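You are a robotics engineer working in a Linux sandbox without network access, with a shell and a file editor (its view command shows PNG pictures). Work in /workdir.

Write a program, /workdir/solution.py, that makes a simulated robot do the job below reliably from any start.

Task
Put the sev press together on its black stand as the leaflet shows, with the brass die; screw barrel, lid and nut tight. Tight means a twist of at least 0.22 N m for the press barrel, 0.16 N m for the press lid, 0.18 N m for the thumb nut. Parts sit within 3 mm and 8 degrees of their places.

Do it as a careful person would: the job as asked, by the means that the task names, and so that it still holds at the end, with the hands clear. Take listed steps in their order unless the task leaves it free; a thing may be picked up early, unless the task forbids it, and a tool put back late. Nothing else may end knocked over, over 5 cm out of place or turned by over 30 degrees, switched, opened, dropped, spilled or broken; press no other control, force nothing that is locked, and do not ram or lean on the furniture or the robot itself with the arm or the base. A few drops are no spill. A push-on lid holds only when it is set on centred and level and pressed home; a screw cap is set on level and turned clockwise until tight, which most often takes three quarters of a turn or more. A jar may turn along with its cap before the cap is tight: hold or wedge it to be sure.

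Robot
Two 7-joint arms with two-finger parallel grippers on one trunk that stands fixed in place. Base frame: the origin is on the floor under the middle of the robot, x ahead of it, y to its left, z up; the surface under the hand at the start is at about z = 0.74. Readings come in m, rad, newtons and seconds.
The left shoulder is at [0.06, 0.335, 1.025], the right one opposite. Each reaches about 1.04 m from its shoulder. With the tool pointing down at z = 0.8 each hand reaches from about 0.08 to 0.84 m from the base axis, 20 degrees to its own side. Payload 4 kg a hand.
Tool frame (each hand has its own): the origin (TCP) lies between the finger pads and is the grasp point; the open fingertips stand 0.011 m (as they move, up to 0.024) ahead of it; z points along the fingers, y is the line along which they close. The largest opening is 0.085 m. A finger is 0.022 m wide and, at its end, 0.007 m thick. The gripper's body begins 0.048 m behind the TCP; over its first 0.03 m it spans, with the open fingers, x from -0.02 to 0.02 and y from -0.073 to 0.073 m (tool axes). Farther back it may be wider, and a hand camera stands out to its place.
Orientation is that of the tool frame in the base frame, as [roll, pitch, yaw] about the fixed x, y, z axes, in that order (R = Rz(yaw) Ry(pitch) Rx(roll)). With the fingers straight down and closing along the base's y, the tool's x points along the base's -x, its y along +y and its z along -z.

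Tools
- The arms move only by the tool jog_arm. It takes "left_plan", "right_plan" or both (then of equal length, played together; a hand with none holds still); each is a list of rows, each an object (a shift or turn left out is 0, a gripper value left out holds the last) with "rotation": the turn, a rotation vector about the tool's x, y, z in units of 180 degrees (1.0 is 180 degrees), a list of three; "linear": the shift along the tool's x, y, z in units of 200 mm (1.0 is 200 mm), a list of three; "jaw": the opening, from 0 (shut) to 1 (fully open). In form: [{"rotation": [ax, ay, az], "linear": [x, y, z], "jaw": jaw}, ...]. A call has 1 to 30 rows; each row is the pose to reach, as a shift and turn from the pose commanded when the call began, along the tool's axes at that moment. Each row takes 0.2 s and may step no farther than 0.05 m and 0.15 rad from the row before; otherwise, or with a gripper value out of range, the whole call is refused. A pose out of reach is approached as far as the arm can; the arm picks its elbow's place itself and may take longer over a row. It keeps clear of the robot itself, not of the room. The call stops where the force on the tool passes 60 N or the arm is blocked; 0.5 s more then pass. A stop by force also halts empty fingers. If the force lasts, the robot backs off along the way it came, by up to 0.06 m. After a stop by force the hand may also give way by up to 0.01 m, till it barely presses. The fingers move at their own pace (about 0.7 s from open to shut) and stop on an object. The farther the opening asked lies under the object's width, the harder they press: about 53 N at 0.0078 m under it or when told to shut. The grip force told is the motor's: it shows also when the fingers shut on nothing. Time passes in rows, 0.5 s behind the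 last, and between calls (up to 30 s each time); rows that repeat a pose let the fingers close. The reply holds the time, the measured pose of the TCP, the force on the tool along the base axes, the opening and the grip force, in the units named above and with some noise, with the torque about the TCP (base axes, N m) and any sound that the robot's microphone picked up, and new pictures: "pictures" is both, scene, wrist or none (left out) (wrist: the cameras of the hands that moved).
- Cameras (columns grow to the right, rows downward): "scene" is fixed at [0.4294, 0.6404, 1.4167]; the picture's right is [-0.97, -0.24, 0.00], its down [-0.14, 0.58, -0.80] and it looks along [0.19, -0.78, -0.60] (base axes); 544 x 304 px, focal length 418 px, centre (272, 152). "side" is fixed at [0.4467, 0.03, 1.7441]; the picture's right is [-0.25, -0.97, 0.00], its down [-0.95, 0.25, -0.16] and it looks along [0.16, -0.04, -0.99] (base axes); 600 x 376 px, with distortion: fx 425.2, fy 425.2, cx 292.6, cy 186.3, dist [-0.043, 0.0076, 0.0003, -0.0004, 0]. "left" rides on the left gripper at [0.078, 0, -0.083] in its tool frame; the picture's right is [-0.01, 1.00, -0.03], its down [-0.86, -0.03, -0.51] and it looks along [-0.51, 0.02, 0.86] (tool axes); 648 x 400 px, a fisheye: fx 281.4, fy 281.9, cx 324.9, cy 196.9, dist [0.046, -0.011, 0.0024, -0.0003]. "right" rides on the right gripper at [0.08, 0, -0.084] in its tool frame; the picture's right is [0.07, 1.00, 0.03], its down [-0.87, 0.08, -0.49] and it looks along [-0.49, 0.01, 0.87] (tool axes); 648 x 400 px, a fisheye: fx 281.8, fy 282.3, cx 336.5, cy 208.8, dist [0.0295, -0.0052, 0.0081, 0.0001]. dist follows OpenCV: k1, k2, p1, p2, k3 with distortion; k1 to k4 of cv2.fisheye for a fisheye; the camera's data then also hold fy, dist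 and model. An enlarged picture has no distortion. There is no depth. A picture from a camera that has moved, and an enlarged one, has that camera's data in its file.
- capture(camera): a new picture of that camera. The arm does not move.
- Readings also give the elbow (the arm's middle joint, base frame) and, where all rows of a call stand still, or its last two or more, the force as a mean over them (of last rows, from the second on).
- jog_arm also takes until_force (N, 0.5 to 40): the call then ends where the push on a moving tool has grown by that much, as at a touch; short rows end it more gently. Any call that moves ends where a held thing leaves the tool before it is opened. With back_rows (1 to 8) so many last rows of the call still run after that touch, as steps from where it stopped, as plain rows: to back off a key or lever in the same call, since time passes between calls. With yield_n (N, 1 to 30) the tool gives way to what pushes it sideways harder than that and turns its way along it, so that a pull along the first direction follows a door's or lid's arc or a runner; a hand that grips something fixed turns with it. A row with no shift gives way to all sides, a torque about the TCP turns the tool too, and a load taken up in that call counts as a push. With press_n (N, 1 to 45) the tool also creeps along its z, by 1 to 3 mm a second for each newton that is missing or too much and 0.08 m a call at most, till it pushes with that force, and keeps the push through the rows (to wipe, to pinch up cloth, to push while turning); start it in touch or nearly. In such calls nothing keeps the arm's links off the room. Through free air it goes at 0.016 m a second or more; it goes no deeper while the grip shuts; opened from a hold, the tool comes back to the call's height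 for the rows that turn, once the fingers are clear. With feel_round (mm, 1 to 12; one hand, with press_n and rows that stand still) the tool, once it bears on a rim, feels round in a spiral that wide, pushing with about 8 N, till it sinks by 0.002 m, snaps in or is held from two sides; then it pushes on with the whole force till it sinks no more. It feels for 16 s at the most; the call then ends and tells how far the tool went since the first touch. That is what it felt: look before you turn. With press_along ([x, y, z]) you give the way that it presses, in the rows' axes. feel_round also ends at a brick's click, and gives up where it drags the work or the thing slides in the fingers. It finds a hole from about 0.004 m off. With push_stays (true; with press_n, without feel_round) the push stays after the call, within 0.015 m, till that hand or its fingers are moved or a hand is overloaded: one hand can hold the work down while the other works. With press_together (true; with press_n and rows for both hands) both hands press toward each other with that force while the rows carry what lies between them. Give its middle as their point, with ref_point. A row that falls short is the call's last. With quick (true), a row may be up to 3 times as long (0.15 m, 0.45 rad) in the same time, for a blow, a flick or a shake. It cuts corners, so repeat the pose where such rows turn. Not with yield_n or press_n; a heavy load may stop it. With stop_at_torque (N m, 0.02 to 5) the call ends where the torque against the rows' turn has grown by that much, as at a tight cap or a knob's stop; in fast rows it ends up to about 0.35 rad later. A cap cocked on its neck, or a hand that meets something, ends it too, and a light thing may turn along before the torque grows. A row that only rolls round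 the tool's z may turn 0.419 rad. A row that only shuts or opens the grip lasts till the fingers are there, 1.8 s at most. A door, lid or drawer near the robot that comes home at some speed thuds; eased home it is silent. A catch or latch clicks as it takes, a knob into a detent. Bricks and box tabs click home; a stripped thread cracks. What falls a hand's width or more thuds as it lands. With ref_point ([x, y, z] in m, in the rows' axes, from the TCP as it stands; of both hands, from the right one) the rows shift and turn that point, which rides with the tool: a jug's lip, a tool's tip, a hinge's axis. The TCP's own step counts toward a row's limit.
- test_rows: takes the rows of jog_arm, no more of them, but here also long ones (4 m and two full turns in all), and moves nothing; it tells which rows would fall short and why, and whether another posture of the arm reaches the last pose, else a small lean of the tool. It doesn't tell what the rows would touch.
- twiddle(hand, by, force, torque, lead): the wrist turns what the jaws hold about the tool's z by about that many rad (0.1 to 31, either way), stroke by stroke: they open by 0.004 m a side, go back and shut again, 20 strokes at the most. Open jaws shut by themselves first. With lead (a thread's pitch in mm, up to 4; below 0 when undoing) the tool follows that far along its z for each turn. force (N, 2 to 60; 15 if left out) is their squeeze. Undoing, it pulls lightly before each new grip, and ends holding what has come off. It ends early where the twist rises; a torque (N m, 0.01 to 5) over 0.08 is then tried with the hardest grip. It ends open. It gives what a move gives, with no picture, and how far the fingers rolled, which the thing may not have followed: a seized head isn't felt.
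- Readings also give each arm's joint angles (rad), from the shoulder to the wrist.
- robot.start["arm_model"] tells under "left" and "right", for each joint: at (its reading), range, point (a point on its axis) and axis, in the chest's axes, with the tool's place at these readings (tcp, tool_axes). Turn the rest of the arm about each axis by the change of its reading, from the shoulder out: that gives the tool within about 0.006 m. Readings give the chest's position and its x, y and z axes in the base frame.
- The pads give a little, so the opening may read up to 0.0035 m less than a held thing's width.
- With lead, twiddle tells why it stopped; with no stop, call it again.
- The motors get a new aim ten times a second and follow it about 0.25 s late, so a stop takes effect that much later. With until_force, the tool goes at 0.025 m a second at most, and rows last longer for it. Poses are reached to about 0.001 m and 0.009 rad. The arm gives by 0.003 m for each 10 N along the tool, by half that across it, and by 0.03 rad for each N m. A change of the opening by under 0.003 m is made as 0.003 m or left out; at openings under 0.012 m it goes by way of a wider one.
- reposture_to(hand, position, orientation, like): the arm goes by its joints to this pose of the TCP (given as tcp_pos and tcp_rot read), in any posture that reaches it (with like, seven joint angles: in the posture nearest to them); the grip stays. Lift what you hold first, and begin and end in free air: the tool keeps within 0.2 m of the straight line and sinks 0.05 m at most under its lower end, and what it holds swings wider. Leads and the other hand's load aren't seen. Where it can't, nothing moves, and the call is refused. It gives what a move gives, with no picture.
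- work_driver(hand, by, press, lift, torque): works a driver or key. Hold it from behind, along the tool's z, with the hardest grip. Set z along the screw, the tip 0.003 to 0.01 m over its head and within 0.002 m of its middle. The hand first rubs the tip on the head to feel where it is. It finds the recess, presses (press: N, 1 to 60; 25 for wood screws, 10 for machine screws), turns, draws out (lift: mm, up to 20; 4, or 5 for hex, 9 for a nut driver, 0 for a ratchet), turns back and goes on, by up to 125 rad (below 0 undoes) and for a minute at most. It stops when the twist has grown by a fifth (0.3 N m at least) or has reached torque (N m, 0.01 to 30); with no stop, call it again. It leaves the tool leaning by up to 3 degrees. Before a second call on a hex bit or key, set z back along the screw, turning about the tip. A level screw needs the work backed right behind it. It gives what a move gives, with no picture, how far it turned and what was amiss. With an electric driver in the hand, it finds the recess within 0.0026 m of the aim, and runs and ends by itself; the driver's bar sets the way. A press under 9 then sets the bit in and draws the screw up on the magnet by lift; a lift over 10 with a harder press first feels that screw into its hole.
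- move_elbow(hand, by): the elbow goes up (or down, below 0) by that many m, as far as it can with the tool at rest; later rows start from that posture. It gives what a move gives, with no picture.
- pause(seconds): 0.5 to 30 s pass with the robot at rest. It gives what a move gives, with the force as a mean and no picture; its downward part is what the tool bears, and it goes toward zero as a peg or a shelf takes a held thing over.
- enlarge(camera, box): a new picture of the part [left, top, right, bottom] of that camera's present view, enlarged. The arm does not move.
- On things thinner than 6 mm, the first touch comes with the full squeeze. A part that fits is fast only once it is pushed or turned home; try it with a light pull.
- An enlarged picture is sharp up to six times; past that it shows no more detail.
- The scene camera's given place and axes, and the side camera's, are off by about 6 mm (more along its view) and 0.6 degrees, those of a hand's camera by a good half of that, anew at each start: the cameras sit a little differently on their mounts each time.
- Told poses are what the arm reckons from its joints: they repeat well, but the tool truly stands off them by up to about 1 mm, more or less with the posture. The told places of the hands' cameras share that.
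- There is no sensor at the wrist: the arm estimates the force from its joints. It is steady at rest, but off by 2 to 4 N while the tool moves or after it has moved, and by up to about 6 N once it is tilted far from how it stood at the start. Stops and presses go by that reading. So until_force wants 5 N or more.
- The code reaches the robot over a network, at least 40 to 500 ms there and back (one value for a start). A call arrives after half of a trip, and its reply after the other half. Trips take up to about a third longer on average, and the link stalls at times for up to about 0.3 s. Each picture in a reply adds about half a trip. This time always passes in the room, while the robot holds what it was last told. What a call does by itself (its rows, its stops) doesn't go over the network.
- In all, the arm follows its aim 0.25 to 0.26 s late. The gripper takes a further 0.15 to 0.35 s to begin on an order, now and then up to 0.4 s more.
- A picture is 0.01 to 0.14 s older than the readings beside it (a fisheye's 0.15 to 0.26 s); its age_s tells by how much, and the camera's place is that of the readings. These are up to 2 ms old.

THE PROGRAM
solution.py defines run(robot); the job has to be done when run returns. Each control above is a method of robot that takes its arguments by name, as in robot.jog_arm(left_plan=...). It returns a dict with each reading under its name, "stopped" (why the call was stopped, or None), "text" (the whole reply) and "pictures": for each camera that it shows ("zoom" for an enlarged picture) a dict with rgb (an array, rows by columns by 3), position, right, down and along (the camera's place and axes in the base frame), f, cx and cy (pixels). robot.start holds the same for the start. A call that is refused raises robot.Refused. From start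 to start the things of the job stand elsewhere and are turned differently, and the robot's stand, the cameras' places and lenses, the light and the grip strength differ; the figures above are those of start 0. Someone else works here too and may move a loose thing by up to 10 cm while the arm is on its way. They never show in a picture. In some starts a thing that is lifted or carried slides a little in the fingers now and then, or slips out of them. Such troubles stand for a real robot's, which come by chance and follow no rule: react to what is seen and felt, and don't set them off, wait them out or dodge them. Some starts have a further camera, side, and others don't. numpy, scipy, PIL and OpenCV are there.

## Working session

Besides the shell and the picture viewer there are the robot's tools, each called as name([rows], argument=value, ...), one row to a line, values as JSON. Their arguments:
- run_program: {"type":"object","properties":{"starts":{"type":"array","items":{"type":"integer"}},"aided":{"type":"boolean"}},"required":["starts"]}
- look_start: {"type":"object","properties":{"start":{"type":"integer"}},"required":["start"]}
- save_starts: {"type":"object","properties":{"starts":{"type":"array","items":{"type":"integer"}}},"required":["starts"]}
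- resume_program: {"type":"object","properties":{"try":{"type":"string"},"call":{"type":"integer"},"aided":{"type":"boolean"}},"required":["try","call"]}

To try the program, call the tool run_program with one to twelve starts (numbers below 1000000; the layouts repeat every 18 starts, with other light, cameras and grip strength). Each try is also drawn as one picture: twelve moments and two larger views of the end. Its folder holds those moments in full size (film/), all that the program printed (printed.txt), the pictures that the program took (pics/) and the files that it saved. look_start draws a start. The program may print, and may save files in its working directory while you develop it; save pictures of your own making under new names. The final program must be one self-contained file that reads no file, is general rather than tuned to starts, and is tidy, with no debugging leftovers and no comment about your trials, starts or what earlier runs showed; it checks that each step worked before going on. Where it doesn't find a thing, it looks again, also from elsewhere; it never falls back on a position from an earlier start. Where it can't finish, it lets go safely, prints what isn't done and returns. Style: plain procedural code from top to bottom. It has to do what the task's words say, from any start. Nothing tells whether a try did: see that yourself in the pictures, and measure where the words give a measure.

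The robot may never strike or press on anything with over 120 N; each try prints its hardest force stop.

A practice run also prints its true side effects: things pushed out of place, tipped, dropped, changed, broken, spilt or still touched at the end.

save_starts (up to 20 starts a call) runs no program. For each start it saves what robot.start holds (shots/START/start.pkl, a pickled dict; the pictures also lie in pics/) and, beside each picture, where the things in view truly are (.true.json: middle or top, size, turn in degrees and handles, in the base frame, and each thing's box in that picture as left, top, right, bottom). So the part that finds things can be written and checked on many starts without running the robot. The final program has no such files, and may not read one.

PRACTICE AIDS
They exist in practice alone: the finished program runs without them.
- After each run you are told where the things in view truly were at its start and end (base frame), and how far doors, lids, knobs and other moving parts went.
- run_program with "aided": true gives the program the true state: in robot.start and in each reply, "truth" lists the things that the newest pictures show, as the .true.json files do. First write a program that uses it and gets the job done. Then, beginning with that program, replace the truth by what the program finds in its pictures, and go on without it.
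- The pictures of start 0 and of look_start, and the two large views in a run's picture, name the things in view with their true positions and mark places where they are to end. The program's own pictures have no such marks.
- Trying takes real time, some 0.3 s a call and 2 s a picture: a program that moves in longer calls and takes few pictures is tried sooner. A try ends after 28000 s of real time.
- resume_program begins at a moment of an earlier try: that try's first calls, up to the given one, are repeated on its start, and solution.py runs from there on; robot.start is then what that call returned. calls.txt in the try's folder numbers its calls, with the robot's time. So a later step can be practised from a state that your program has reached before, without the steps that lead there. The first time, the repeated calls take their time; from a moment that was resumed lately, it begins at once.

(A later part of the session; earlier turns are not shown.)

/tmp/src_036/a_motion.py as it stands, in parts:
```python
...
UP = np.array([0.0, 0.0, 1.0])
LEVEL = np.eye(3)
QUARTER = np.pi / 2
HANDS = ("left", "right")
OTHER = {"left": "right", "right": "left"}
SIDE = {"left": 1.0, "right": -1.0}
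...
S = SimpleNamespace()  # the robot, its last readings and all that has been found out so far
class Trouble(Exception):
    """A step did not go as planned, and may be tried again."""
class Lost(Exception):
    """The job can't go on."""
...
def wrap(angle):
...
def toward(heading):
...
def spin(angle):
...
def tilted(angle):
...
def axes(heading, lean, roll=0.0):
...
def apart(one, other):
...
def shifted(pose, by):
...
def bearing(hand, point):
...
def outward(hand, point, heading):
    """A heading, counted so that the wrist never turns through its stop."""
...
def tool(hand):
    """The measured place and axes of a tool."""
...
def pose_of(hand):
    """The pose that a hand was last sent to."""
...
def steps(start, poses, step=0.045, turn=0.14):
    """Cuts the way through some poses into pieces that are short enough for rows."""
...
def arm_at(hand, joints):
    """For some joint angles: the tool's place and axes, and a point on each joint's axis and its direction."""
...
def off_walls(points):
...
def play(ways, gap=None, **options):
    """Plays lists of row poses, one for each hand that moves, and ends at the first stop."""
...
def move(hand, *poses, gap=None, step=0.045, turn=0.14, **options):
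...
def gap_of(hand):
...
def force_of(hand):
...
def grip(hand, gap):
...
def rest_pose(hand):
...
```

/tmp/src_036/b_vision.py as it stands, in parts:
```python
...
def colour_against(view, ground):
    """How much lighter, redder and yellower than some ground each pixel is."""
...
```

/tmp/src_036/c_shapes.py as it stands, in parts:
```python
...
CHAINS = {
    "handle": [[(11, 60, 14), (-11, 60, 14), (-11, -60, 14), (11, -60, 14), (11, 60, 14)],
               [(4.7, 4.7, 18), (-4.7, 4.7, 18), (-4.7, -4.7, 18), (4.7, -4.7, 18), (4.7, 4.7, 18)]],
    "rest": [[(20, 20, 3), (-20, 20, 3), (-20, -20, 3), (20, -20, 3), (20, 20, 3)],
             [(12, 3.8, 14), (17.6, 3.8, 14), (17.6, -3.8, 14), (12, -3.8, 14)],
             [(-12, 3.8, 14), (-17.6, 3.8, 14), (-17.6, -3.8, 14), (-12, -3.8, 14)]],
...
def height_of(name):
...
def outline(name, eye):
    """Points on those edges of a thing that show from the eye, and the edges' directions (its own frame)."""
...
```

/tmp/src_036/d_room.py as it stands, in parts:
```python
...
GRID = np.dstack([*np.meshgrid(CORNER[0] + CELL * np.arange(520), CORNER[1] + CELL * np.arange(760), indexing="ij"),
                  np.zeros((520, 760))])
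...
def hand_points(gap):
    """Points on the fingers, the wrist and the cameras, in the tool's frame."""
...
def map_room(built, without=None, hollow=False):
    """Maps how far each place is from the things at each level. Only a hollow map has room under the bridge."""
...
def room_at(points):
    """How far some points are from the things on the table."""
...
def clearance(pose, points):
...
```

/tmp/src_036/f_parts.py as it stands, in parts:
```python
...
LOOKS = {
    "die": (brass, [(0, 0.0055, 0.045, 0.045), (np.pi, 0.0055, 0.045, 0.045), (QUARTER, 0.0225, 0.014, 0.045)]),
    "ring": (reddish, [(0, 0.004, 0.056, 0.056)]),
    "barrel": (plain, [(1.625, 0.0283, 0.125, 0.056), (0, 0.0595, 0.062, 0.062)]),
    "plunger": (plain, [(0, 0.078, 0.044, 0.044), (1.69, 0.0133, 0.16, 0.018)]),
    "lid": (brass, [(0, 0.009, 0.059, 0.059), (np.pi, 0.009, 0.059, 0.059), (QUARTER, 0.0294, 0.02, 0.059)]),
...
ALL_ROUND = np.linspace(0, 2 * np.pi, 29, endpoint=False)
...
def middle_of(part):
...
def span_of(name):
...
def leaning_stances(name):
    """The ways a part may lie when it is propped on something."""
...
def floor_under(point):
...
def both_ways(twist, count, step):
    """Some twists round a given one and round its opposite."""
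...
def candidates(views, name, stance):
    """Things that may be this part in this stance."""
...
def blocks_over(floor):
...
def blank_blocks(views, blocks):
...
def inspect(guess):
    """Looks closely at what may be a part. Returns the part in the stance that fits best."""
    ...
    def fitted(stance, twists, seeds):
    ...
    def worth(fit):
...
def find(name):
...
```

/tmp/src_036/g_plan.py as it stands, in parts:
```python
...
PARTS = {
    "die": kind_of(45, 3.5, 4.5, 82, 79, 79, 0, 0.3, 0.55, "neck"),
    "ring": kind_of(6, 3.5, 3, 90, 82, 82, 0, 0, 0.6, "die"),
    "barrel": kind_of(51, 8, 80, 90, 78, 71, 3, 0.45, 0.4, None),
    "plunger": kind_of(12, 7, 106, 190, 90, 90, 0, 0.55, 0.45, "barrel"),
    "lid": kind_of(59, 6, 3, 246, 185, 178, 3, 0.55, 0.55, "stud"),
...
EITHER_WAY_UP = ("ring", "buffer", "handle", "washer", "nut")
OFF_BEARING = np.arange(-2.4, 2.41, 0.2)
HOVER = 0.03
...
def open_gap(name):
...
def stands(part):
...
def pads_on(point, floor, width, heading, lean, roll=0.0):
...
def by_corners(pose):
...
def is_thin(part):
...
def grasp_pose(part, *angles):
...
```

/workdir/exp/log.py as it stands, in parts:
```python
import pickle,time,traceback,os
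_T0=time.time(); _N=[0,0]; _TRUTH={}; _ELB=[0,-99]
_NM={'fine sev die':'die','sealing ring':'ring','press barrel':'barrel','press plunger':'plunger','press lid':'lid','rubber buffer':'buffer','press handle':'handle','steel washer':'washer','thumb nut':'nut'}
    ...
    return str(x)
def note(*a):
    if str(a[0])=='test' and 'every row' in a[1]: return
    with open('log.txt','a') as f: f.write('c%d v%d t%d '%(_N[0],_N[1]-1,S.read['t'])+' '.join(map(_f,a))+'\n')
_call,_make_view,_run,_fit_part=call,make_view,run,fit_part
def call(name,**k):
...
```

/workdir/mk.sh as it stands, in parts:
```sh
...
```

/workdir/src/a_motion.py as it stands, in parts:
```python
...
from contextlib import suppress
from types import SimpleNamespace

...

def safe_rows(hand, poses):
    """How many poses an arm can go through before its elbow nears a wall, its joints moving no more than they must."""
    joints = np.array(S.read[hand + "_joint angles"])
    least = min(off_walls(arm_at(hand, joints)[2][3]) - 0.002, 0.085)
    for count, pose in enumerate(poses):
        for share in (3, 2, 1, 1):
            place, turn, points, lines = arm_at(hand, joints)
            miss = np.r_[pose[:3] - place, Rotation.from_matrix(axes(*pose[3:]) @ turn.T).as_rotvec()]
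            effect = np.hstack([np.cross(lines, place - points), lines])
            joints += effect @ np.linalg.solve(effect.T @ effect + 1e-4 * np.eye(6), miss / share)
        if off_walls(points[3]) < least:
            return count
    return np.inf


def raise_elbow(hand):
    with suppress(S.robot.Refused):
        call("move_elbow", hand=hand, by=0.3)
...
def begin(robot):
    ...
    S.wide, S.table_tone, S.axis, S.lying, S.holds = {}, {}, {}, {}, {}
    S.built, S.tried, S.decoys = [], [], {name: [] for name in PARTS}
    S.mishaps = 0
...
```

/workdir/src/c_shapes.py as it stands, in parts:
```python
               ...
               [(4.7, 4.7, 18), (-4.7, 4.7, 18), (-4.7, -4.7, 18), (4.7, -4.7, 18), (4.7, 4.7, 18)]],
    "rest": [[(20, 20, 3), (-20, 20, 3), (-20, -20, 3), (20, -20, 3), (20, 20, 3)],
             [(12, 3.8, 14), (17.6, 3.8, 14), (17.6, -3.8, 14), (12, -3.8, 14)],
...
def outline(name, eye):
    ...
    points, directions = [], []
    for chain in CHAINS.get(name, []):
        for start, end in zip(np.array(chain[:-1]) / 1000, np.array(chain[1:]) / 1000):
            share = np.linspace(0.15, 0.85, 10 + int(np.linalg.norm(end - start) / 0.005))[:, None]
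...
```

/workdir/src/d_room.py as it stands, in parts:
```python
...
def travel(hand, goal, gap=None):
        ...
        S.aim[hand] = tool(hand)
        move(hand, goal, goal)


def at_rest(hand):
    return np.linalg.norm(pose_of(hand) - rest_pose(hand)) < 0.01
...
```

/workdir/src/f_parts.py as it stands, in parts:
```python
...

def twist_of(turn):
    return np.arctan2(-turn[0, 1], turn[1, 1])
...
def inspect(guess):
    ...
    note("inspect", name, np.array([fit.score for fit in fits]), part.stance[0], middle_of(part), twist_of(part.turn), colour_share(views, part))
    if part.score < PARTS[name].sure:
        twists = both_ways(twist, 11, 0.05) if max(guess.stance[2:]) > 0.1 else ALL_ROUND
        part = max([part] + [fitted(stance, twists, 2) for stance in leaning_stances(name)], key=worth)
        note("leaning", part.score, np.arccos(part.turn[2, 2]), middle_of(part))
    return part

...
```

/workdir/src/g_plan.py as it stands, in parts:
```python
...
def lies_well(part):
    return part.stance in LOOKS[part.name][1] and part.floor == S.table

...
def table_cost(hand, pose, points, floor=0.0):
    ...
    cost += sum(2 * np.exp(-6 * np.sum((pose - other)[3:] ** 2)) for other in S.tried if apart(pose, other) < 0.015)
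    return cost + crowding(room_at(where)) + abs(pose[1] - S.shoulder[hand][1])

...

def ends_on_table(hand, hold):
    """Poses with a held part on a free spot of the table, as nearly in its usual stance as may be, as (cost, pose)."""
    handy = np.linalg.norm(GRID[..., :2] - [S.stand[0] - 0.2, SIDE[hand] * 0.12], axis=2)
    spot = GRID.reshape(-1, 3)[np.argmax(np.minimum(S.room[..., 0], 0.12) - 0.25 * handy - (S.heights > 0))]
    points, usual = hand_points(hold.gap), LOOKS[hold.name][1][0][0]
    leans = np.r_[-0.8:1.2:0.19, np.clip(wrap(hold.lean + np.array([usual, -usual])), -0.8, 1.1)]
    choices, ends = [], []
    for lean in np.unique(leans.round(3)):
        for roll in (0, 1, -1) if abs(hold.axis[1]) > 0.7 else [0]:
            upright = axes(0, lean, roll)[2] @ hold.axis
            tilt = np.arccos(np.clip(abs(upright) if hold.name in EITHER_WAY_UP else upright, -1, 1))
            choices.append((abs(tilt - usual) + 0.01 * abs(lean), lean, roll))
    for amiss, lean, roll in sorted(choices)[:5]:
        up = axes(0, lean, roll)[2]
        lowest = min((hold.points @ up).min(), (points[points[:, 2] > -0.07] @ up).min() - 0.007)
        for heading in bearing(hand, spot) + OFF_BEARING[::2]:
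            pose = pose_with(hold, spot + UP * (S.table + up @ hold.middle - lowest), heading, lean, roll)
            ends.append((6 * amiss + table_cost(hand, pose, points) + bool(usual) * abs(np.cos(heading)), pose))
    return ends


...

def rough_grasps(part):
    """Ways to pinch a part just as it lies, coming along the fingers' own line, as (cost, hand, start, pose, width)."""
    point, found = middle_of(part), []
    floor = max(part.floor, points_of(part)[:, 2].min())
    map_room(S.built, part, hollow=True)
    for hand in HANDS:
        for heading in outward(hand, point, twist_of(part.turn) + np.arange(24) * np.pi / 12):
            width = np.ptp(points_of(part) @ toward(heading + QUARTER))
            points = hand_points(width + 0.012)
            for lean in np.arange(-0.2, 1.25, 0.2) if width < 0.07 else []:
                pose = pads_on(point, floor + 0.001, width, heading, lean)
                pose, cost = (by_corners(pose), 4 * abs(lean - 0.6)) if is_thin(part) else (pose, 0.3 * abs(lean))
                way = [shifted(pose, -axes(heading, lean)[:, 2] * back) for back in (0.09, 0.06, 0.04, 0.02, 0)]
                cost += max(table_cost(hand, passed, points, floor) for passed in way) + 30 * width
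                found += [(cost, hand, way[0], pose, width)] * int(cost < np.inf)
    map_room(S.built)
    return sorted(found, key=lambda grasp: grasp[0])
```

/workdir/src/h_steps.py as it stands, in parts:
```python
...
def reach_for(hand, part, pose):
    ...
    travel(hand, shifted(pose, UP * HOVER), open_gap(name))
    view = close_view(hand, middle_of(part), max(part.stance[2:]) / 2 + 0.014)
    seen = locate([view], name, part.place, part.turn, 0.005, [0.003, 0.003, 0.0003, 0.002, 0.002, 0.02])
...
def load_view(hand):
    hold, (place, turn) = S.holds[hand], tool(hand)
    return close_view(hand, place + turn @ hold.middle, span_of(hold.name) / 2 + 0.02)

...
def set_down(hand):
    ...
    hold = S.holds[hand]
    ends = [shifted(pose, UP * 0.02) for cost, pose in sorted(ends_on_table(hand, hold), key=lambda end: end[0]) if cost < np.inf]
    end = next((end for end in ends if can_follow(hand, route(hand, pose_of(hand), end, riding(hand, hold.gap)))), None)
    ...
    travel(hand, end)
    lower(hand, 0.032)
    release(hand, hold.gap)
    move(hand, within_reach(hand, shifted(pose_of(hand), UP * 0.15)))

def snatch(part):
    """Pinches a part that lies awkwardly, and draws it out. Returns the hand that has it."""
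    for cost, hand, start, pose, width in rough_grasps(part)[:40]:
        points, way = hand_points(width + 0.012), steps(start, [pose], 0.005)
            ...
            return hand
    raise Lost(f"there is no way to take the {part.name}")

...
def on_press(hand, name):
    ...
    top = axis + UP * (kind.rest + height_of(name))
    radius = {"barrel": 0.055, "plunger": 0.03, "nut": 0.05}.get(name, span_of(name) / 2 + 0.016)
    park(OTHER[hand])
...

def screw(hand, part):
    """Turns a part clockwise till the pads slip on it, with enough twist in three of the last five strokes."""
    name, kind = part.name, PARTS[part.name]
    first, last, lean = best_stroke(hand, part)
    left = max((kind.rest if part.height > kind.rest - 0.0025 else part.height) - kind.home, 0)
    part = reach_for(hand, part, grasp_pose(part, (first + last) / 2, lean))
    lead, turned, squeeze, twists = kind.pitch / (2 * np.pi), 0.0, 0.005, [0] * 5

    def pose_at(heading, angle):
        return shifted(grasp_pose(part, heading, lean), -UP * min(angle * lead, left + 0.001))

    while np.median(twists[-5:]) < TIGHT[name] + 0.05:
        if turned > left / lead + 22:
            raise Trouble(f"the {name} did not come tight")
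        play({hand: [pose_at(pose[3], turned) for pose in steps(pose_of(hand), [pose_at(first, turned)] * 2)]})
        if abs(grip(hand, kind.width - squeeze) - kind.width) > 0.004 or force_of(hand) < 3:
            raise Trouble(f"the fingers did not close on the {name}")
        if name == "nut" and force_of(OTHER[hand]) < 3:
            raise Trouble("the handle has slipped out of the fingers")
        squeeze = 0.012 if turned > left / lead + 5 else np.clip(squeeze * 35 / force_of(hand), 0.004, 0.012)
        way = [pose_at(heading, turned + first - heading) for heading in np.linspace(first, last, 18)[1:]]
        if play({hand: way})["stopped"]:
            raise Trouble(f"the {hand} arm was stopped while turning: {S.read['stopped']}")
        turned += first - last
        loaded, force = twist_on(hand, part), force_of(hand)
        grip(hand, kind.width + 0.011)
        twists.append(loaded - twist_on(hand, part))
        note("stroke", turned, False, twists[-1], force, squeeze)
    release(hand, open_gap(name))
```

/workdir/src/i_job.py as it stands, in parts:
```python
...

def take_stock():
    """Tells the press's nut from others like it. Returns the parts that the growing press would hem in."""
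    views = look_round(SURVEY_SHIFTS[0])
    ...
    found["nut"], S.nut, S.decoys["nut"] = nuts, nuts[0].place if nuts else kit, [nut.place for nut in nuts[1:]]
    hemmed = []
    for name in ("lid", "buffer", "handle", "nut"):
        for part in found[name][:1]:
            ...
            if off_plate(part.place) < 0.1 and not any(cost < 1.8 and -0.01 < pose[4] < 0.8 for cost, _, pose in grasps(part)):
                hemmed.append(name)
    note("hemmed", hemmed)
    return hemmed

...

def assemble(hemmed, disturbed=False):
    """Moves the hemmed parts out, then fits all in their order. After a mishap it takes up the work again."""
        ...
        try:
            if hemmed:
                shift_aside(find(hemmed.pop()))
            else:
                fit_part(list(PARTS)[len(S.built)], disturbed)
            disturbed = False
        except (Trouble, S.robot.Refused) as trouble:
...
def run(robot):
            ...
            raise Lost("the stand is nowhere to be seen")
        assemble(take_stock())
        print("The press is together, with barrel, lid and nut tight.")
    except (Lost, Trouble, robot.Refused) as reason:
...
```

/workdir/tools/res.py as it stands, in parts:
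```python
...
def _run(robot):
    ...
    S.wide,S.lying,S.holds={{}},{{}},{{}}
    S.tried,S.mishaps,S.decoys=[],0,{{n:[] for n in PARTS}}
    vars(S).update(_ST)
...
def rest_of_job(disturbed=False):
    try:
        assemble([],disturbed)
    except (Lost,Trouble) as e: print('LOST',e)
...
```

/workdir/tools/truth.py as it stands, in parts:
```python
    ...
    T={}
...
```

View /tmp/o.png

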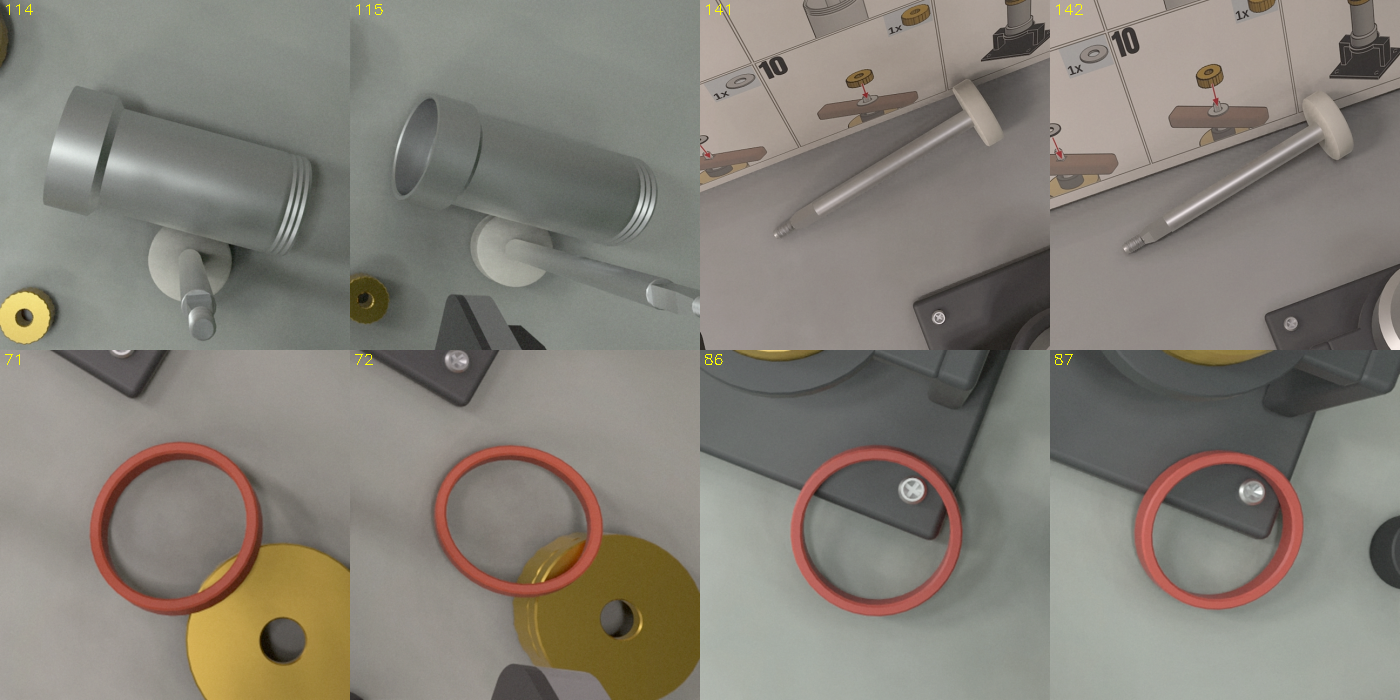

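View /tmp/o2.png

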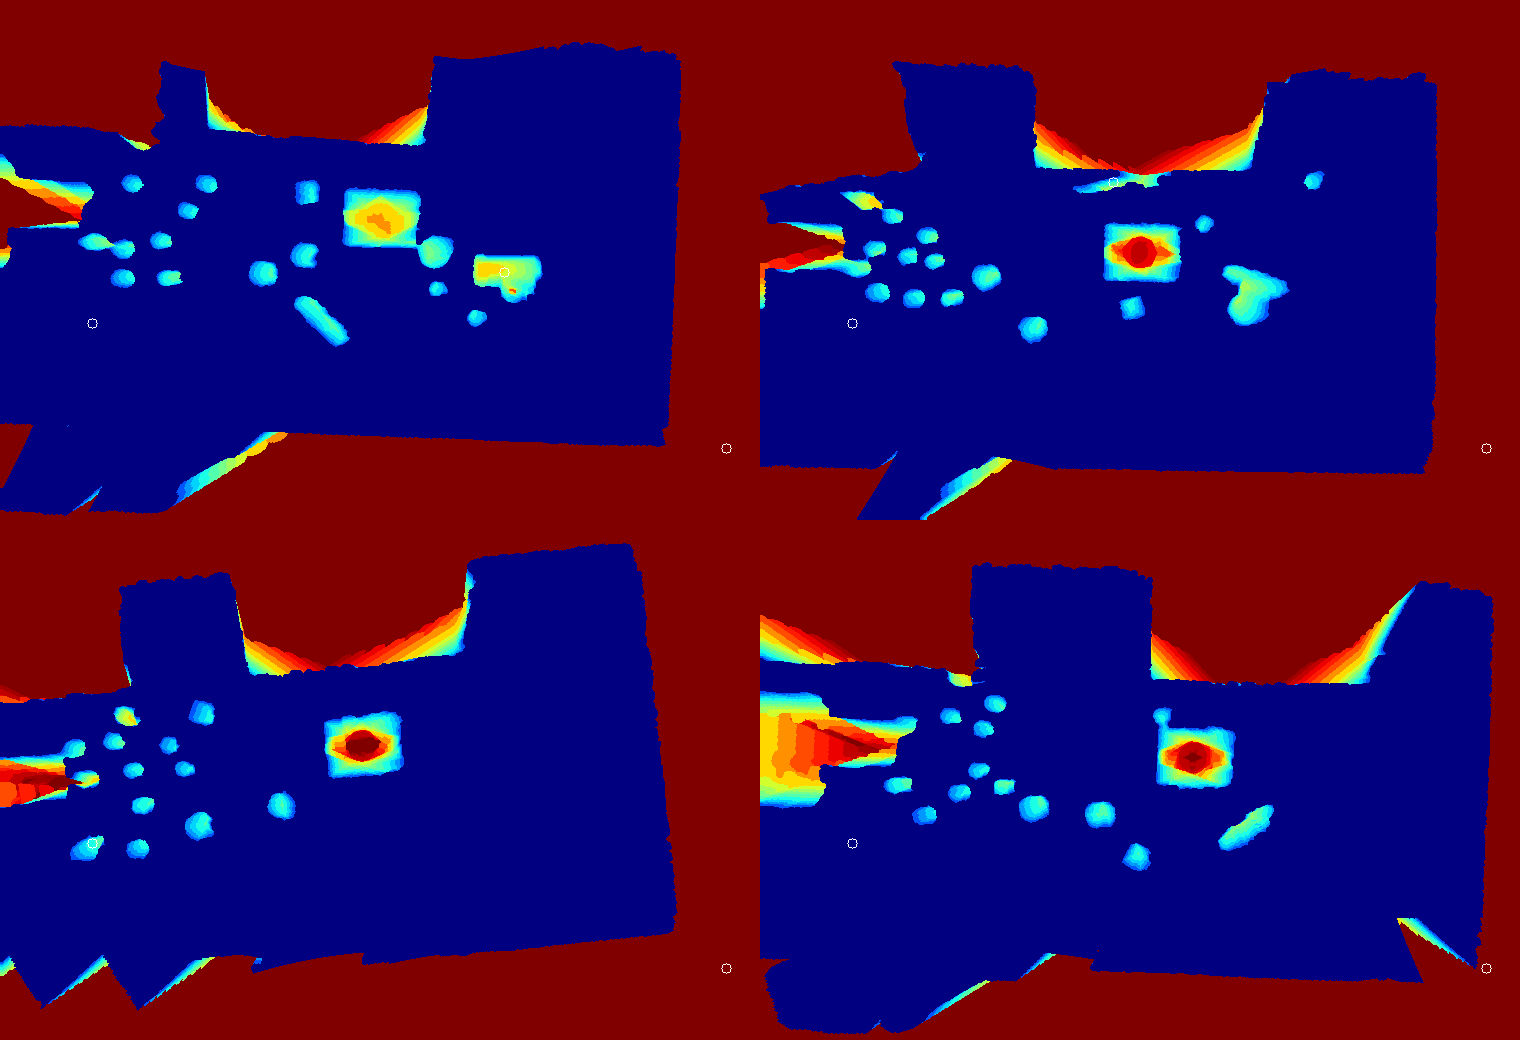

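```bash
cd /workdir && cat > /tmp/e1.py <<'E'
exec(open('/workdir/tools/ed.py').read())
setdef('safe_rows','''
def safe_rows(hand, poses):
    """How many poses an arm can go through before its elbow nears a wall, its joints moving no more than they must."""
    joints, (low, high) = np.array(S.read[hand + "_joint angles"]), np.transpose(S.arms[hand]["range"])
    low, high = np.minimum(low + 0.15, joints), np.maximum(high - 0.15, joints)
    least = min(off_walls(arm_at(hand, joints)[2][3]) - 0.002, 0.085)
    for count, pose in enumerate(poses):
        for share in (3, 2, 1, 1):
            place, turn, points, lines = arm_at(hand, joints)
            miss = np.r_[pose[:3] - place, Rotation.from_matrix(axes(*pose[3:]) @ turn.T).as_rotvec()]
            effect = np.hstack([np.cross(lines, place - points), lines])
            joints += effect @ np.linalg.solve(effect.T @ effect + 1e-4 * np.eye(6), miss / share)
        swerve = 0.6 * abs(joints - np.clip(joints, low, high)).max()   # the elbow swings to spare a joint its stop
        if off_walls(points[3]) - swerve < least:
            return count
    return np.inf
''')
sub('d','''        move(hand, goal, goal)
''','''        move(hand, goal, goal)
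        if np.linalg.norm(tool(hand)[0] - goal[:3]) > 0.03:
            raise Trouble(f"the {hand} arm fell short of its goal")
''')
sub('g','''    return cost + crowding(room_at(where))''','''    cost += 30 * max(0.17 - apart(pose, rest_pose(OTHER[hand])), 0)
    return cost + crowding(room_at(where))''')
# handle model
sub('c','''    "rest": [[''','''    "handle on edge": [[(7, 60, 0), (7, 60, 18), (7, -60, 18), (7, -60, 0), (7, 60, 0)]],
    "rest": [[''')
sub('c','''    for chain in CHAINS.get(name, []):
        for start''','''    chains = CHAINS.get(name, [])
    if name == "handle" and abs(eye[0]) > 1.2 * abs(eye[2]):
        chains = np.multiply(CHAINS["handle on edge"], [np.sign(eye[0]), 1, 1])
    for chain in chains:
        for start''')
# view radius
sub('f','''def twist_of(turn):''','''def margin_of(name):
    """How much to show round a part in a close view. Seen too closely, the nut's knurl drowns its outline."""
    return 0.036 if name == "nut" else 0.016


def twist_of(turn):''')
sub('h','max(part.stance[2:]) / 2 + 0.014)','max(part.stance[2:]) / 2 + margin_of(name))')
sub('h','span_of(hold.name) / 2 + 0.02)','span_of(hold.name) / 2 + margin_of(hold.name) + 0.004)')
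sub('h','{"barrel": 0.055, "plunger": 0.03, "nut": 0.05}.get(name, span_of(name) / 2 + 0.016)','{"barrel": 0.055, "plunger": 0.03}.get(name, span_of(name) / 2 + margin_of(name))')
setdef('rough_grasps','''
def rough_grasps(part):
    """Ways to pinch a part just as it lies, coming along the fingers' own line, as (cost, hand, start, pose, width)."""
    middle, axis, body, found = middle_of(part), part.turn[:, 2], points_of(part), []
    floor = max(part.floor, body[:, 2].min())
    lengthwise = part.turn[:, 1] if part.name == "handle" else axis
    offsets = [0, -0.025, 0.025, -0.045, 0.045] if np.ptp(body @ lengthwise) > 0.1 else [0]
    map_room(S.built, part, hollow=True)
    for hand, offset, swing in product(HANDS, offsets, np.arange(24) * np.pi / 12):
        point = middle + offset * lengthwise
        heading = outward(hand, point, twist_of(part.turn) + swing)
        across = toward(heading + QUARTER)
        width = np.ptp(body[abs((body - point) @ lengthwise) < 0.02] @ across)
        if width > 0.07 or len(offsets) > 1 and abs(across @ lengthwise) > 0.1:
            continue
        points = hand_points(width + 0.012)
        lowest = middle[2] + 0.002 if abs(across @ axis) > 0.7 else floor + 0.001   # held high, it tips off its edge
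        for lean in np.arange(-0.6, 1.25, 0.2):
            pose = pads_on(point, lowest, width, heading, lean)
            pose, cost = (by_corners(pose), 4 * abs(lean - 0.6)) if is_thin(part) else (pose, 0.3 * abs(lean - 0.1))
            way = [shifted(pose, -axes(heading, lean)[:, 2] * back) for back in (0.09, 0.06, 0.04, 0.02, 0)]
            cost += max(table_cost(hand, passed, points, floor) for passed in way) + 30 * width + 10 * abs(offset)
            found += [(cost, hand, way[0], pose, width)] * int(cost < np.inf)
    map_room(S.built)
    return sorted(found, key=lambda grasp: grasp[0])
''')
sub('a','from types import','from itertools import product\nfrom types import')
setdef('ends_on_table','''
def ends_on_table(hand, hold):
    """Poses with a held part on a free spot of the table, as nearly in its usual stance as may be, as (cost, pose)."""
    handy = np.linalg.norm(GRID[..., :2] - [S.stand[0] - 0.2, SIDE[hand] * 0.12], axis=2)
    spot = GRID.reshape(-1, 3)[np.argmax(np.minimum(S.room[..., 0], 0.12) - 0.25 * handy - (S.heights > 0))]
    points, usual = hand_points(hold.gap), LOOKS[hold.name][1][0][0]
    leans = np.r_[-0.8:1.25:0.2, np.clip(wrap(hold.lean + np.array([usual, -usual])), -0.8, 1.1)]
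    choices, ends = [], []
    for lean, roll in product(np.unique(leans.round(3)), (0, 1, -1) if abs(hold.axis[1]) > 0.7 else [0]):
        up = axes(0, lean, roll)[2]
        upright, bottom = up @ hold.axis, (hold.points @ up).min()
        tilt = np.arccos(np.clip(abs(upright) if hold.name in EITHER_WAY_UP else upright, -1, 1))
        height = up @ hold.middle - min(bottom, (points[points[:, 2] > -0.07] @ up).min() - 0.007)
        choices.append((abs(tilt - usual) + 0.01 * abs(lean) + 30 * height * abs(roll), height, lean, roll))
    for amiss, height, lean, roll in sorted(choices)[:5]:
        for heading in bearing(hand, spot) + OFF_BEARING[::2]:
            pose = pose_with(hold, spot + UP * (S.table + height), heading, lean, roll)
            ends.append((6 * amiss + table_cost(hand, pose, points) + bool(usual) * abs(np.cos(heading)), pose))
    return ends
''')
sub('h','''    lower(hand, 0.032)
    release(hand, hold.gap)
''','''    lower(hand, 0.038)
    if end[5]:   # the lower finger is drawn out from under the part
        move(hand, shifted(pose_of(hand), UP * 0.003))
        grip(hand, gap_of(hand) + 0.005)
        back = shifted(pose_of(hand), toward(end[3] - QUARTER) * 0.04 * np.sign(end[5]))
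        move(hand, back, np.r_[back[:3] + UP * HOVER, end[3:5], 0], step=0.005)
    release(hand, hold.gap)
''')
sub('g','''    return part.stance in LOOKS[part.name][1] and part.floor == S.table''','''    return part.stance in LOOKS[part.name][1] and part.floor == S.table and (part.name != "handle" or stands(part))''')
setdef('screw','''
def screw(hand, part):
    """Turns a part clockwise till the pads slip on it, with enough twist in most of the last strokes."""
    name, kind, axis = part.name, PARTS[part.name], S.axis[hand]
    part.place = axis + UP * (kind.rest if part.height > kind.rest - 0.003 else max(part.height, kind.home))
    part.turn = LEVEL
    first, last, lean = best_stroke(hand, part)
    part = reach_for(hand, part, grasp_pose(part, (first + last) / 2, lean))
    part.place[2] = axis[2] + kind.home - 0.0012
    lead, turned, squeeze, twists = kind.pitch / (2 * np.pi), 0.0, 0.005, [0] * 9
    thread = (kind.rest - kind.home) / lead

    def pose_at(heading):
        return shifted(grasp_pose(part, heading, lean), UP * lead * (heading - last))

    while np.median(twists[-5:]) < TIGHT[name] + 0.05 and np.median(twists[-9:]) < TIGHT[name]:
        if turned > thread + 22:
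            if np.median(twists[-9:]) < TIGHT[name] / 2:
                raise Trouble(f"the {name} did not come tight")
            S.doubts.append(f"in the hardest grip the pads slip on the {name} at about {np.median(twists[-9:]):.2f} N m")
            break
        play({hand: [pose_at(pose[3]) for pose in steps(pose_of(hand), [pose_at(first)] * 2)]})
        if abs(grip(hand, kind.width - squeeze) - kind.width) > 0.004 or force_of(hand) < 3:
            raise Trouble(f"the fingers did not close on the {name}")
        if name == "nut" and force_of(OTHER[hand]) < 3:
            raise Trouble("the handle has slipped out of the fingers")
        squeeze = 0.012 if turned > thread + 9 else np.clip(squeeze * 35 / force_of(hand), 0.004, 0.012)
        if play({hand: [pose_at(heading) for heading in np.linspace(first, last, 18)[1:]]})["stopped"]:
            raise Trouble(f"the {hand} arm was stopped while turning: {S.read['stopped']}")
        if gap_of(hand) < kind.width - 0.005:
            raise Trouble(f"the fingers have slid off the {name}")
        turned += first - last
        loaded = twist_on(hand, part)
        note("stroke", turned, False, 0, force_of(hand), squeeze)
        grip(hand, kind.width + 0.011)
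        twists.append(loaded - twist_on(hand, part))
        note("twist", twists[-1])
    release(hand, open_gap(name))
''')
sub('a','S.built, S.tried, S.decoys = [], [], {name','S.built, S.tried, S.hemmed, S.doubts = [], [], [], []\n    S.decoys = {name')
sub('i','''        print("The press is together, with barrel, lid and nut tight.")''','''        print("The press is together, " + ("but " + "; ".join(S.doubts) if S.doubts else "with barrel, lid and nut tight") + ".")''')
sub('i','''        assemble(take_stock())''','''        take_stock()
        assemble()''')
sub('i','''from others like it. Returns the parts that''','''from others like it, and notes the parts that''')
sub('i','''    hemmed = []
''','')
sub('i','''                hemmed.append(name)
    note("hemmed", hemmed)
    return hemmed''','''                S.hemmed.append(name)
    note("hemmed", S.hemmed)''')
sub('i','def assemble(hemmed, disturbed=False):','def assemble(disturbed=False):')
sub('i','''            if hemmed:
                shift_aside(find(hemmed.pop()))
            else:
                fit_part(list(PARTS)[len(S.built)], disturbed)
            disturbed = False''','''            if S.hemmed:
                shift_aside(find(S.hemmed.pop()))
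            else:
                fit_part(list(PARTS)[len(S.built)], disturbed)
                disturbed = False''')
sub('h','''    raise Lost(f"there is no way to take the {part.name}")''','''    S.hemmed += [name for name, other in S.lying.items() if name != part.name and apart(middle_of(other), part.place) < 0.17]
    raise Trouble(f"there is no way to take the {part.name}")''')
sub('/workdir/tools/res.py','assemble([],disturbed)','assemble(disturbed)')
sub('/workdir/tools/res.py','S.tried,S.mishaps,','S.hemmed,S.doubts=[],[]\n    S.tried,S.mishaps,')
# dev log: join the stroke and twist notes
sub('/workdir/exp/log.py','''def note(*a):
''','''def note(*a):
    if a[0]=='stroke' and len(a)>3: _STK[:]=a; return
    if a[0]=='twist': a=_STK[:3]+[a[1]]+_STK[4:]
''')
sub('/workdir/exp/log.py','_ELB=[0,-99]','_ELB=[0,-99]; _STK=[]')
E
python /tmp/e1.py && cat > /tmp/t34.py <<'E'
exec(open('/workdir/tools/dev.py').read())
def can_follow(*a): return True
def park(h,afresh=False): pass
for run,v,name,si in (('036_start100',115,'barrel',0),('036_start106',142,'plunger',1),('036_start102',216,'handle',1),('036_start102',228,'handle',1),('036_start107',216,'handle',1),('036_start107',226,'handle',1),('036_start107',236,'handle',1)):
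    L=load_views(run)
    i,st,cs,tr=[s for s in surveys(run) if s[0]<=v][-1]; vs=use_survey(st,cs)
    S.lying={n:p for n in('barrel','plunger') if n not in S.built for p in candidates(vs,n,LOOKS[n][1][0])[:1]}
    t=L[v]['truth'][name]; C=np.array(t['centre'])
    c=[(k,r,round(p.merit,2),((middle_of(p)-C)*1e3).round()) for k,s in enumerate(LOOKS[name][1]) for r,p in enumerate(candidates(vs,name,s)) if apart(middle_of(p),C)<.04]
    g=[p for p in candidates(vs,name,LOOKS[name][1][0 if name=='handle' else si]) if apart(middle_of(p),C)<.04] or [p for p in candidates(vs,name,LOOKS[name][1][si]) if apart(middle_of(p),C)<.04]
    def look_at_spot(*a):
        out=[W(c) for c in L[v-1:v+1]]
        for w in out: w.colour,w.bare=colour_against(w,S.table_tone[w.hand]),0
        return blank_blocks(out,blocks_over(S.table))
    note=lambda *a: print('   ',*a[:3]) if a[0] in('inspect','leaning') else 0
    p=inspect(g[0]); print(run,v,c,'->',p.stance[0],round(p.score,2),(middle_of(p)-C)*1e3,t['yaw'],np.degrees(twist_of(p.turn)).round(1))
    t0=time.time(); G=rough_grasps(p); print('  grasps',len(G),round(time.time()-t0,1),'s')
    for x in G[:3]: print('     ',round(x[0],2),x[1],x[3],round(x[4],3),round(clearance(x[2],hand_points(x[4]+.012)),3))
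    if G:
        x=G[0]; h=hold_of(p,x[3][:3],axes(*x[3][3:])); h.gap=x[4]+.012
        print('  ends',[(round(e[0],2),e[1]) for e in sorted(ends_on_table(x[1],h),key=lambda e:e[0])[:2]])
E
time python /tmp/t34.py
```

```text
    inspect barrel [0.57 0.08]
036_start100 115 [(0, 0, np.float64(0.59), array([ 1.,  1., -0.]))] -> 1.625 0.57 [0.68 0.72 0.32] 6.0 -88.5
  grasps 27 0.6 s
      2.79 right [ 0.59 -0.14  0.78  1.6  -0.4   0.  ] 0.061 0.027
      2.92 right [ 0.59 -0.14  0.78  1.6  -0.2   0.  ] 0.061 0.019
      3.15 right [ 0.6  -0.16  0.78 -1.54  0.    0.  ] 0.061 0.014
  ends [(np.float64(0.47), array([ 0.42,  0.03,  0.78,  1.51, -0.4 ,  0.  ])), (np.float64(0.49), array([ 0.42,  0.03,  0.78,  1.51, -0.4 ,  0.  ]))]
    inspect plunger [0.04 0.47]
036_start106 142 [(0, 3, np.float64(0.1), array([ 17., -30.,  64.])), (1, 0, np.float64(0.44), array([-1.,  1., -1.]))] -> 1.69 0.47 [-1.49  2.37 -0.14] -163.0 99.1
  grasps 0 0.4 s
    inspect handle [0.38 0.68]
036_start102 216 [(0, 0, np.float64(0.39), array([ -3., -22.,  -2.])), (1, 0, np.float64(0.72), array([2., 2., 0.]))] -> 1.5707963267948966 0.68 [  0.57 -11.58   0.4 ] 91.0 1.2
  grasps 37 0.5 s
      1.47 left [ 0.21 -0.1   0.77 -1.55  0.    0.  ] 0.018 0.145
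      1.5 right [ 0.21 -0.1   0.78  1.59 -0.6   0.  ] 0.018 0.181
      1.54 left [ 0.21 -0.1   0.78 -1.55 -0.2   0.  ] 0.018 0.132
  ends [(np.float64(7.51), array([ 0.42,  0.04,  0.78, -0.62, -0.2 ,  1.  ])), (np.float64(7.51), array([ 0.43,  0.06,  0.78, -1.02, -0.2 ,  1.  ]))]
    inspect handle [0.51 0.94]
036_start102 228 [(0, 0, np.float64(0.17), array([11., -5., -3.])), (1, 0, np.float64(0.88), array([1., 0., 1.]))] -> 1.5707963267948966 0.94 [ 0.68 -0.19 -2.26] 59.0 149.2
  grasps 113 0.6 s
      1.46 right [ 0.49 -0.08  0.77  1.03  0.    0.  ] 0.018 0.041
      1.6 right [ 0.49 -0.08  0.77  1.03  0.2   0.  ] 0.018 0.042
      1.65 right [ 0.49 -0.08  0.77  1.03 -0.2   0.  ] 0.018 0.042
  ends [(np.float64(7.6), array([ 0.38, -0.04,  0.78, -0.03,  0.2 , -1.  ])), (np.float64(7.61), array([ 0.37, -0.02,  0.78,  0.37,  0.2 , -1.  ]))]
    inspect handle [0.4  0.88]
036_start107 216 [(0, 0, np.float64(0.5), array([-3.,  1., -4.])), (1, 0, np.float64(0.76), array([-0.,  4.,  0.]))] -> 1.5707963267948966 0.88 [-0.49  2.21 -1.53] -171.0 99.3
  grasps 72 0.5 s
      1.09 left [0.51 0.15 0.77 0.16 0.2  0.  ] 0.018 0.051
      1.23 left [0.54 0.16 0.77 0.16 0.4  0.  ] 0.018 0.057
      1.24 left [0.5  0.15 0.77 0.16 0.   0.  ] 0.018 0.031
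  ends [(np.float64(7.53), array([ 0.39,  0.1 ,  0.77, -0.69, -0.  , -1.  ])), (np.float64(7.56), array([ 0.35,  0.06,  0.77, -0.69, -0.  ,  1.  ]))]
    inspect handle [0.45 0.89]
036_start107 226 [(0, 0, np.float64(0.5), array([-0.,  1., -1.])), (1, 0, np.float64(0.64), array([-2.,  4., -1.]))] -> 1.5707963267948966 0.89 [0.34 1.12 0.29] -152.0 -62.2
  grasps 101 0.5 s
      0.79 right [ 0.46 -0.12  0.77  0.49  0.    0.  ] 0.018 0.065
      0.86 right [ 0.46 -0.12  0.77  0.49 -0.2   0.  ] 0.018 0.063
      0.93 right [ 0.47 -0.12  0.78  0.49 -0.4   0.  ] 0.018 0.058
  ends [(np.float64(8.23), array([ 0.4 ,  0.02,  0.77,  0.37, -0.  , -1.  ])), (np.float64(8.23), array([ 0.4 ,  0.02,  0.77,  0.77, -0.  , -1.  ]))]
    inspect handle [0.52 0.75]
036_start107 236 [(0, 0, np.float64(0.46), array([-3.,  2., -2.])), (1, 0, np.float64(0.7), array([-2.,  4., -1.]))] -> 1.5707963267948966 0.75 [ 0.43  0.87 -1.17] -136.0 -48.2
  grasps 110 0.6 s
      0.91 right [0.41 0.   0.77 0.73 0.2  0.  ] 0.018 0.034
      0.91 right [0.41 0.   0.77 0.73 0.   0.  ] 0.018 0.032
      0.98 right [ 0.41  0.    0.77  0.73 -0.2   0.  ] 0.018 0.034
  ends [(np.float64(7.91), array([ 0.49, -0.15,  0.77,  0.85, -0.  ,  1.  ])), (np.float64(8.13), array([ 0.49, -0.15,  0.77,  1.25,  0.2 ,  1.  ]))]
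real	2m12.684s
user	2m11.303s
sys	0m4.706s
```

```bash
cd /workdir && cat > /tmp/e2.py <<'E'
exec(open('/workdir/tools/ed.py').read())
setdef('rough_grasps','''
def rough_grasps(part):
    """Ways to pinch a part just as it lies, coming along the fingers' own line, as (cost, hand, start, pose, width)."""
    middle, axis, body, found = middle_of(part), part.turn[:, 2], points_of(part), []
    floor = max(part.floor, body[:, 2].min())
    lengthwise = part.turn[:, 1] if part.name == "handle" else axis
    places = [(0, twist_of(part.turn) + swing, 0) for swing in np.arange(24) * np.pi / 12]
    if np.ptp(body @ (lengthwise * [1, 1, 0])) > 0.09:
        headings = np.arctan2(lengthwise[1], lengthwise[0]) + np.array([0, np.pi])
        places = product((0, -0.025, 0.025, -0.045, 0.045), headings, (0, -0.3, 0.3, -0.6, 0.6))
    map_room(S.built, part, hollow=True)
    for (offset, heading, roll), hand in product(places, HANDS):
        point, across = middle + offset * lengthwise, axes(heading, 0, roll)[:, 1]
        width = np.ptp(body[abs((body - point) @ lengthwise) < 0.025] @ across)
        points = hand_points(width + 0.012)
        lowest = middle[2] + 0.002 if abs(across @ axis) > 0.7 else floor + 0.001   # held high, it tips off its edge
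        for lean in np.arange(-0.6, 1.25, 0.2) if width < 0.07 else []:
            pose = pads_on(point, lowest, width, outward(hand, point, heading), lean, roll)
            pose, cost = (by_corners(pose), 4 * abs(lean - 0.6)) if is_thin(part) else (pose, 0.3 * abs(lean - 0.1))
            way = [shifted(pose, -axes(*pose[3:])[:, 2] * back) for back in (0.09, 0.06, 0.04, 0.02, 0)]
            cost += max(table_cost(hand, passed, points, floor) for passed in way) + 30 * width + 20 * abs(offset) + 2 * abs(roll)
            found += [(cost, hand, way[0], pose, width)] * int(cost < np.inf)
    map_room(S.built)
    return sorted(found, key=lambda grasp: grasp[0])
''')
sub('f','''    if part.score < PARTS[name].sure:
        twists = both_ways(twist, 11, 0.05) if max(guess.stance[2:]) > 0.1 else ALL_ROUND
        part = max([part] + [fitted(stance, twists, 2) for stance in leaning_stances(name)], key=worth)
        note("leaning", part.score, np.arccos(part.turn[2, 2]), middle_of(part))
    return part''','''    if part.score < PARTS[name].sure + 0.2 * bool(S.mishaps):
        twists = both_ways(twist, 11, 0.05) if max(guess.stance[2:]) > 0.1 else ALL_ROUND
        propped = max((fitted(stance, twists, 2) for stance in leaning_stances(name)), key=worth)
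        note("leaning", propped.score, worth(propped) / worth(part), np.arccos(propped.turn[2, 2]), middle_of(propped))
        if worth(propped) > worth(part) * (1 if part.score < PARTS[name].sure else 1.2):
            return propped
    return part''')
E
python /tmp/e2.py; sed -i "s/^for run,v,name,si in .*/for run,v,name,si in (('036_start100',115,'barrel',0),('036_start106',142,'plunger',1)):/" /tmp/t34.py; echo "S.mishaps=0" >> tools/dev.py; python /tmp/t34.py
cat > /tmp/t35.py <<'E'
exec(open('/workdir/tools/dev.py').read())
import re,os
from multiprocessing import Pool
cv2.setNumThreads(1)
def job(run):
    global note,look_at_spot
    L=load_views(run); ST=load_state(run); seen=set(); res=[]
    for l in open(f'/workdir/runs/{run}/log.txt'):
        m=re.match(r'c\d+ v(\d+) t\d+ inspect (\w+) \[(.*?)\] (\S+) \[(.*?)\] (\S+)',l)
        if not m: continue
        v,name=int(m[1]),m[2]; sc=max(map(float,m[3].split())); mid=np.array(m[5].split(),float)
        t=L[v]['truth'].get(name) or L[v-1]['truth'].get(name)
        key=name,*np.round(mid/.01)
        if not t or apart(t['centre'],mid)>.015 or not PARTS[name].sure<sc<PARTS[name].sure+.2 or key in seen: continue
        seen.add(key)
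        vars(S).update(ST[0][2]); S.built=L[v]['built']; S.mishaps=1
        st=min(LOOKS[name][1],key=lambda s:abs(s[0]-float(m[4]))+abs(s[1]+S.table-mid[2]))
        turn=spin(float(m[6]))@tilted(st[0]); g=SimpleNamespace(name=name,turn=turn,place=mid-turn[:,2]*height_of(name)/2,stance=st,floor=floor_under(mid)[2])
        def look_at_spot(*a):
            out=[W(c) for c in L[v-1:v+1]]
            for w in out: w.colour,w.bare=colour_against(w,S.table_tone[w.hand]),0
            return blank_blocks(out,blocks_over(S.table))
        N={}
        note=lambda *a: N.update({a[0]:a[1:]})
        t0=time.process_time(); p=inspect(g)
        if 'leaning' in N: print(run[4:],v,name,'true tilt',t['tilt'],'flat %.2f'%N['inspect'][1].max(),'lean %.2f x%.2f tilt %.0f'%(*N['leaning'][:2],np.degrees(N['leaning'][2])),'%.0fs'%(time.process_time()-t0),flush=True)
Pool(2).map(job,['036_start%d'%k for k in (108,104,101,105,109)],1)
E
timeout 520 python /tmp/t35.py
```

```text
    inspect barrel [0.57 0.08]
036_start100 115 [(0, 0, np.float64(0.59), array([ 1.,  1., -0.]))] -> 1.625 0.57 [0.68 0.72 0.32] 6.0 -88.5
  grasps 51 1.2 s
      3.24 right [ 0.59 -0.14  0.78  1.6  -0.4   0.  ] 0.061 0.027
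      3.37 right [ 0.59 -0.14  0.78  1.6  -0.2   0.  ] 0.061 0.019
      3.4 right [ 0.6  -0.16  0.78 -1.54  0.    0.  ] 0.061 0.014
  ends [(np.float64(0.47), array([ 0.42,  0.03,  0.78,  1.51, -0.4 ,  0.  ])), (np.float64(0.49), array([ 0.42,  0.03,  0.78,  1.51, -0.4 ,  0.  ]))]
    inspect plunger [0.04 0.47]
036_start106 142 [(0, 3, np.float64(0.1), array([ 17., -30.,  64.])), (1, 0, np.float64(0.44), array([-1.,  1., -1.]))] -> 1.69 0.47 [-1.49  2.37 -0.14] -163.0 99.1
  grasps 46 1.0 s
      2.55 left [ 0.76  0.16  0.78 -1.41  0.2   0.3 ] 0.011 0.044
      2.63 left [ 0.76  0.16  0.78 -1.41  0.    0.3 ] 0.011 0.031
      2.68 left [ 0.77  0.14  0.78 -1.41  0.2   0.3 ] 0.011 0.042
  ends [(np.float64(4.36), array([ 0.38,  0.14,  0.87, -0.56, -0.8 ,  0.  ])), (np.float64(4.36), array([ 0.38,  0.14,  0.87, -0.96, -0.8 ,  0.  ]))]
start108 72 ring true tilt 22 flat 0.68 lean 0.92 x1.64 tilt 22 3s
start104 87 ring true tilt 167 flat 0.75 lean 0.83 x1.19 tilt 8 3s
start108 89 ring true tilt 22 flat 0.66 lean 0.91 x1.70 tilt 22 3s
start101 266 washer true tilt 180 flat 0.87 lean 0.85 x1.03 tilt 7 2s
start105 258 buffer true tilt 90 flat 0.66 lean 0.49 x0.69 tilt 84 2s
start105 332 washer true tilt 0 flat 0.82 lean 0.79 x1.04 tilt 6 2s
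start109 125 plunger true tilt 97 flat 0.63 lean 0.62 x0.99 tilt 97 6s
start105 347 washer true tilt 0 flat 0.82 lean 0.82 x1.00 tilt 3 2s
start109 190 buffer true tilt 90 flat 0.60 lean 0.40 x0.43 tilt 76 2s
start105 363 washer true tilt 0 flat 0.82 lean 0.79 x1.01 tilt 4 2s
start109 250 washer true tilt 0 flat 0.86 lean 0.84 x1.03 tilt 6 2s
start105 396 nut true tilt 90 flat 0.63 lean 0.30 x0.01 tilt 57 2s
start105 408 nut true tilt 180 flat 0.66 lean 0.72 x1.17 tilt 6 2s
start105 423 nut true tilt 180 flat 0.67 lean 0.68 x1.06 tilt 6 2s
```

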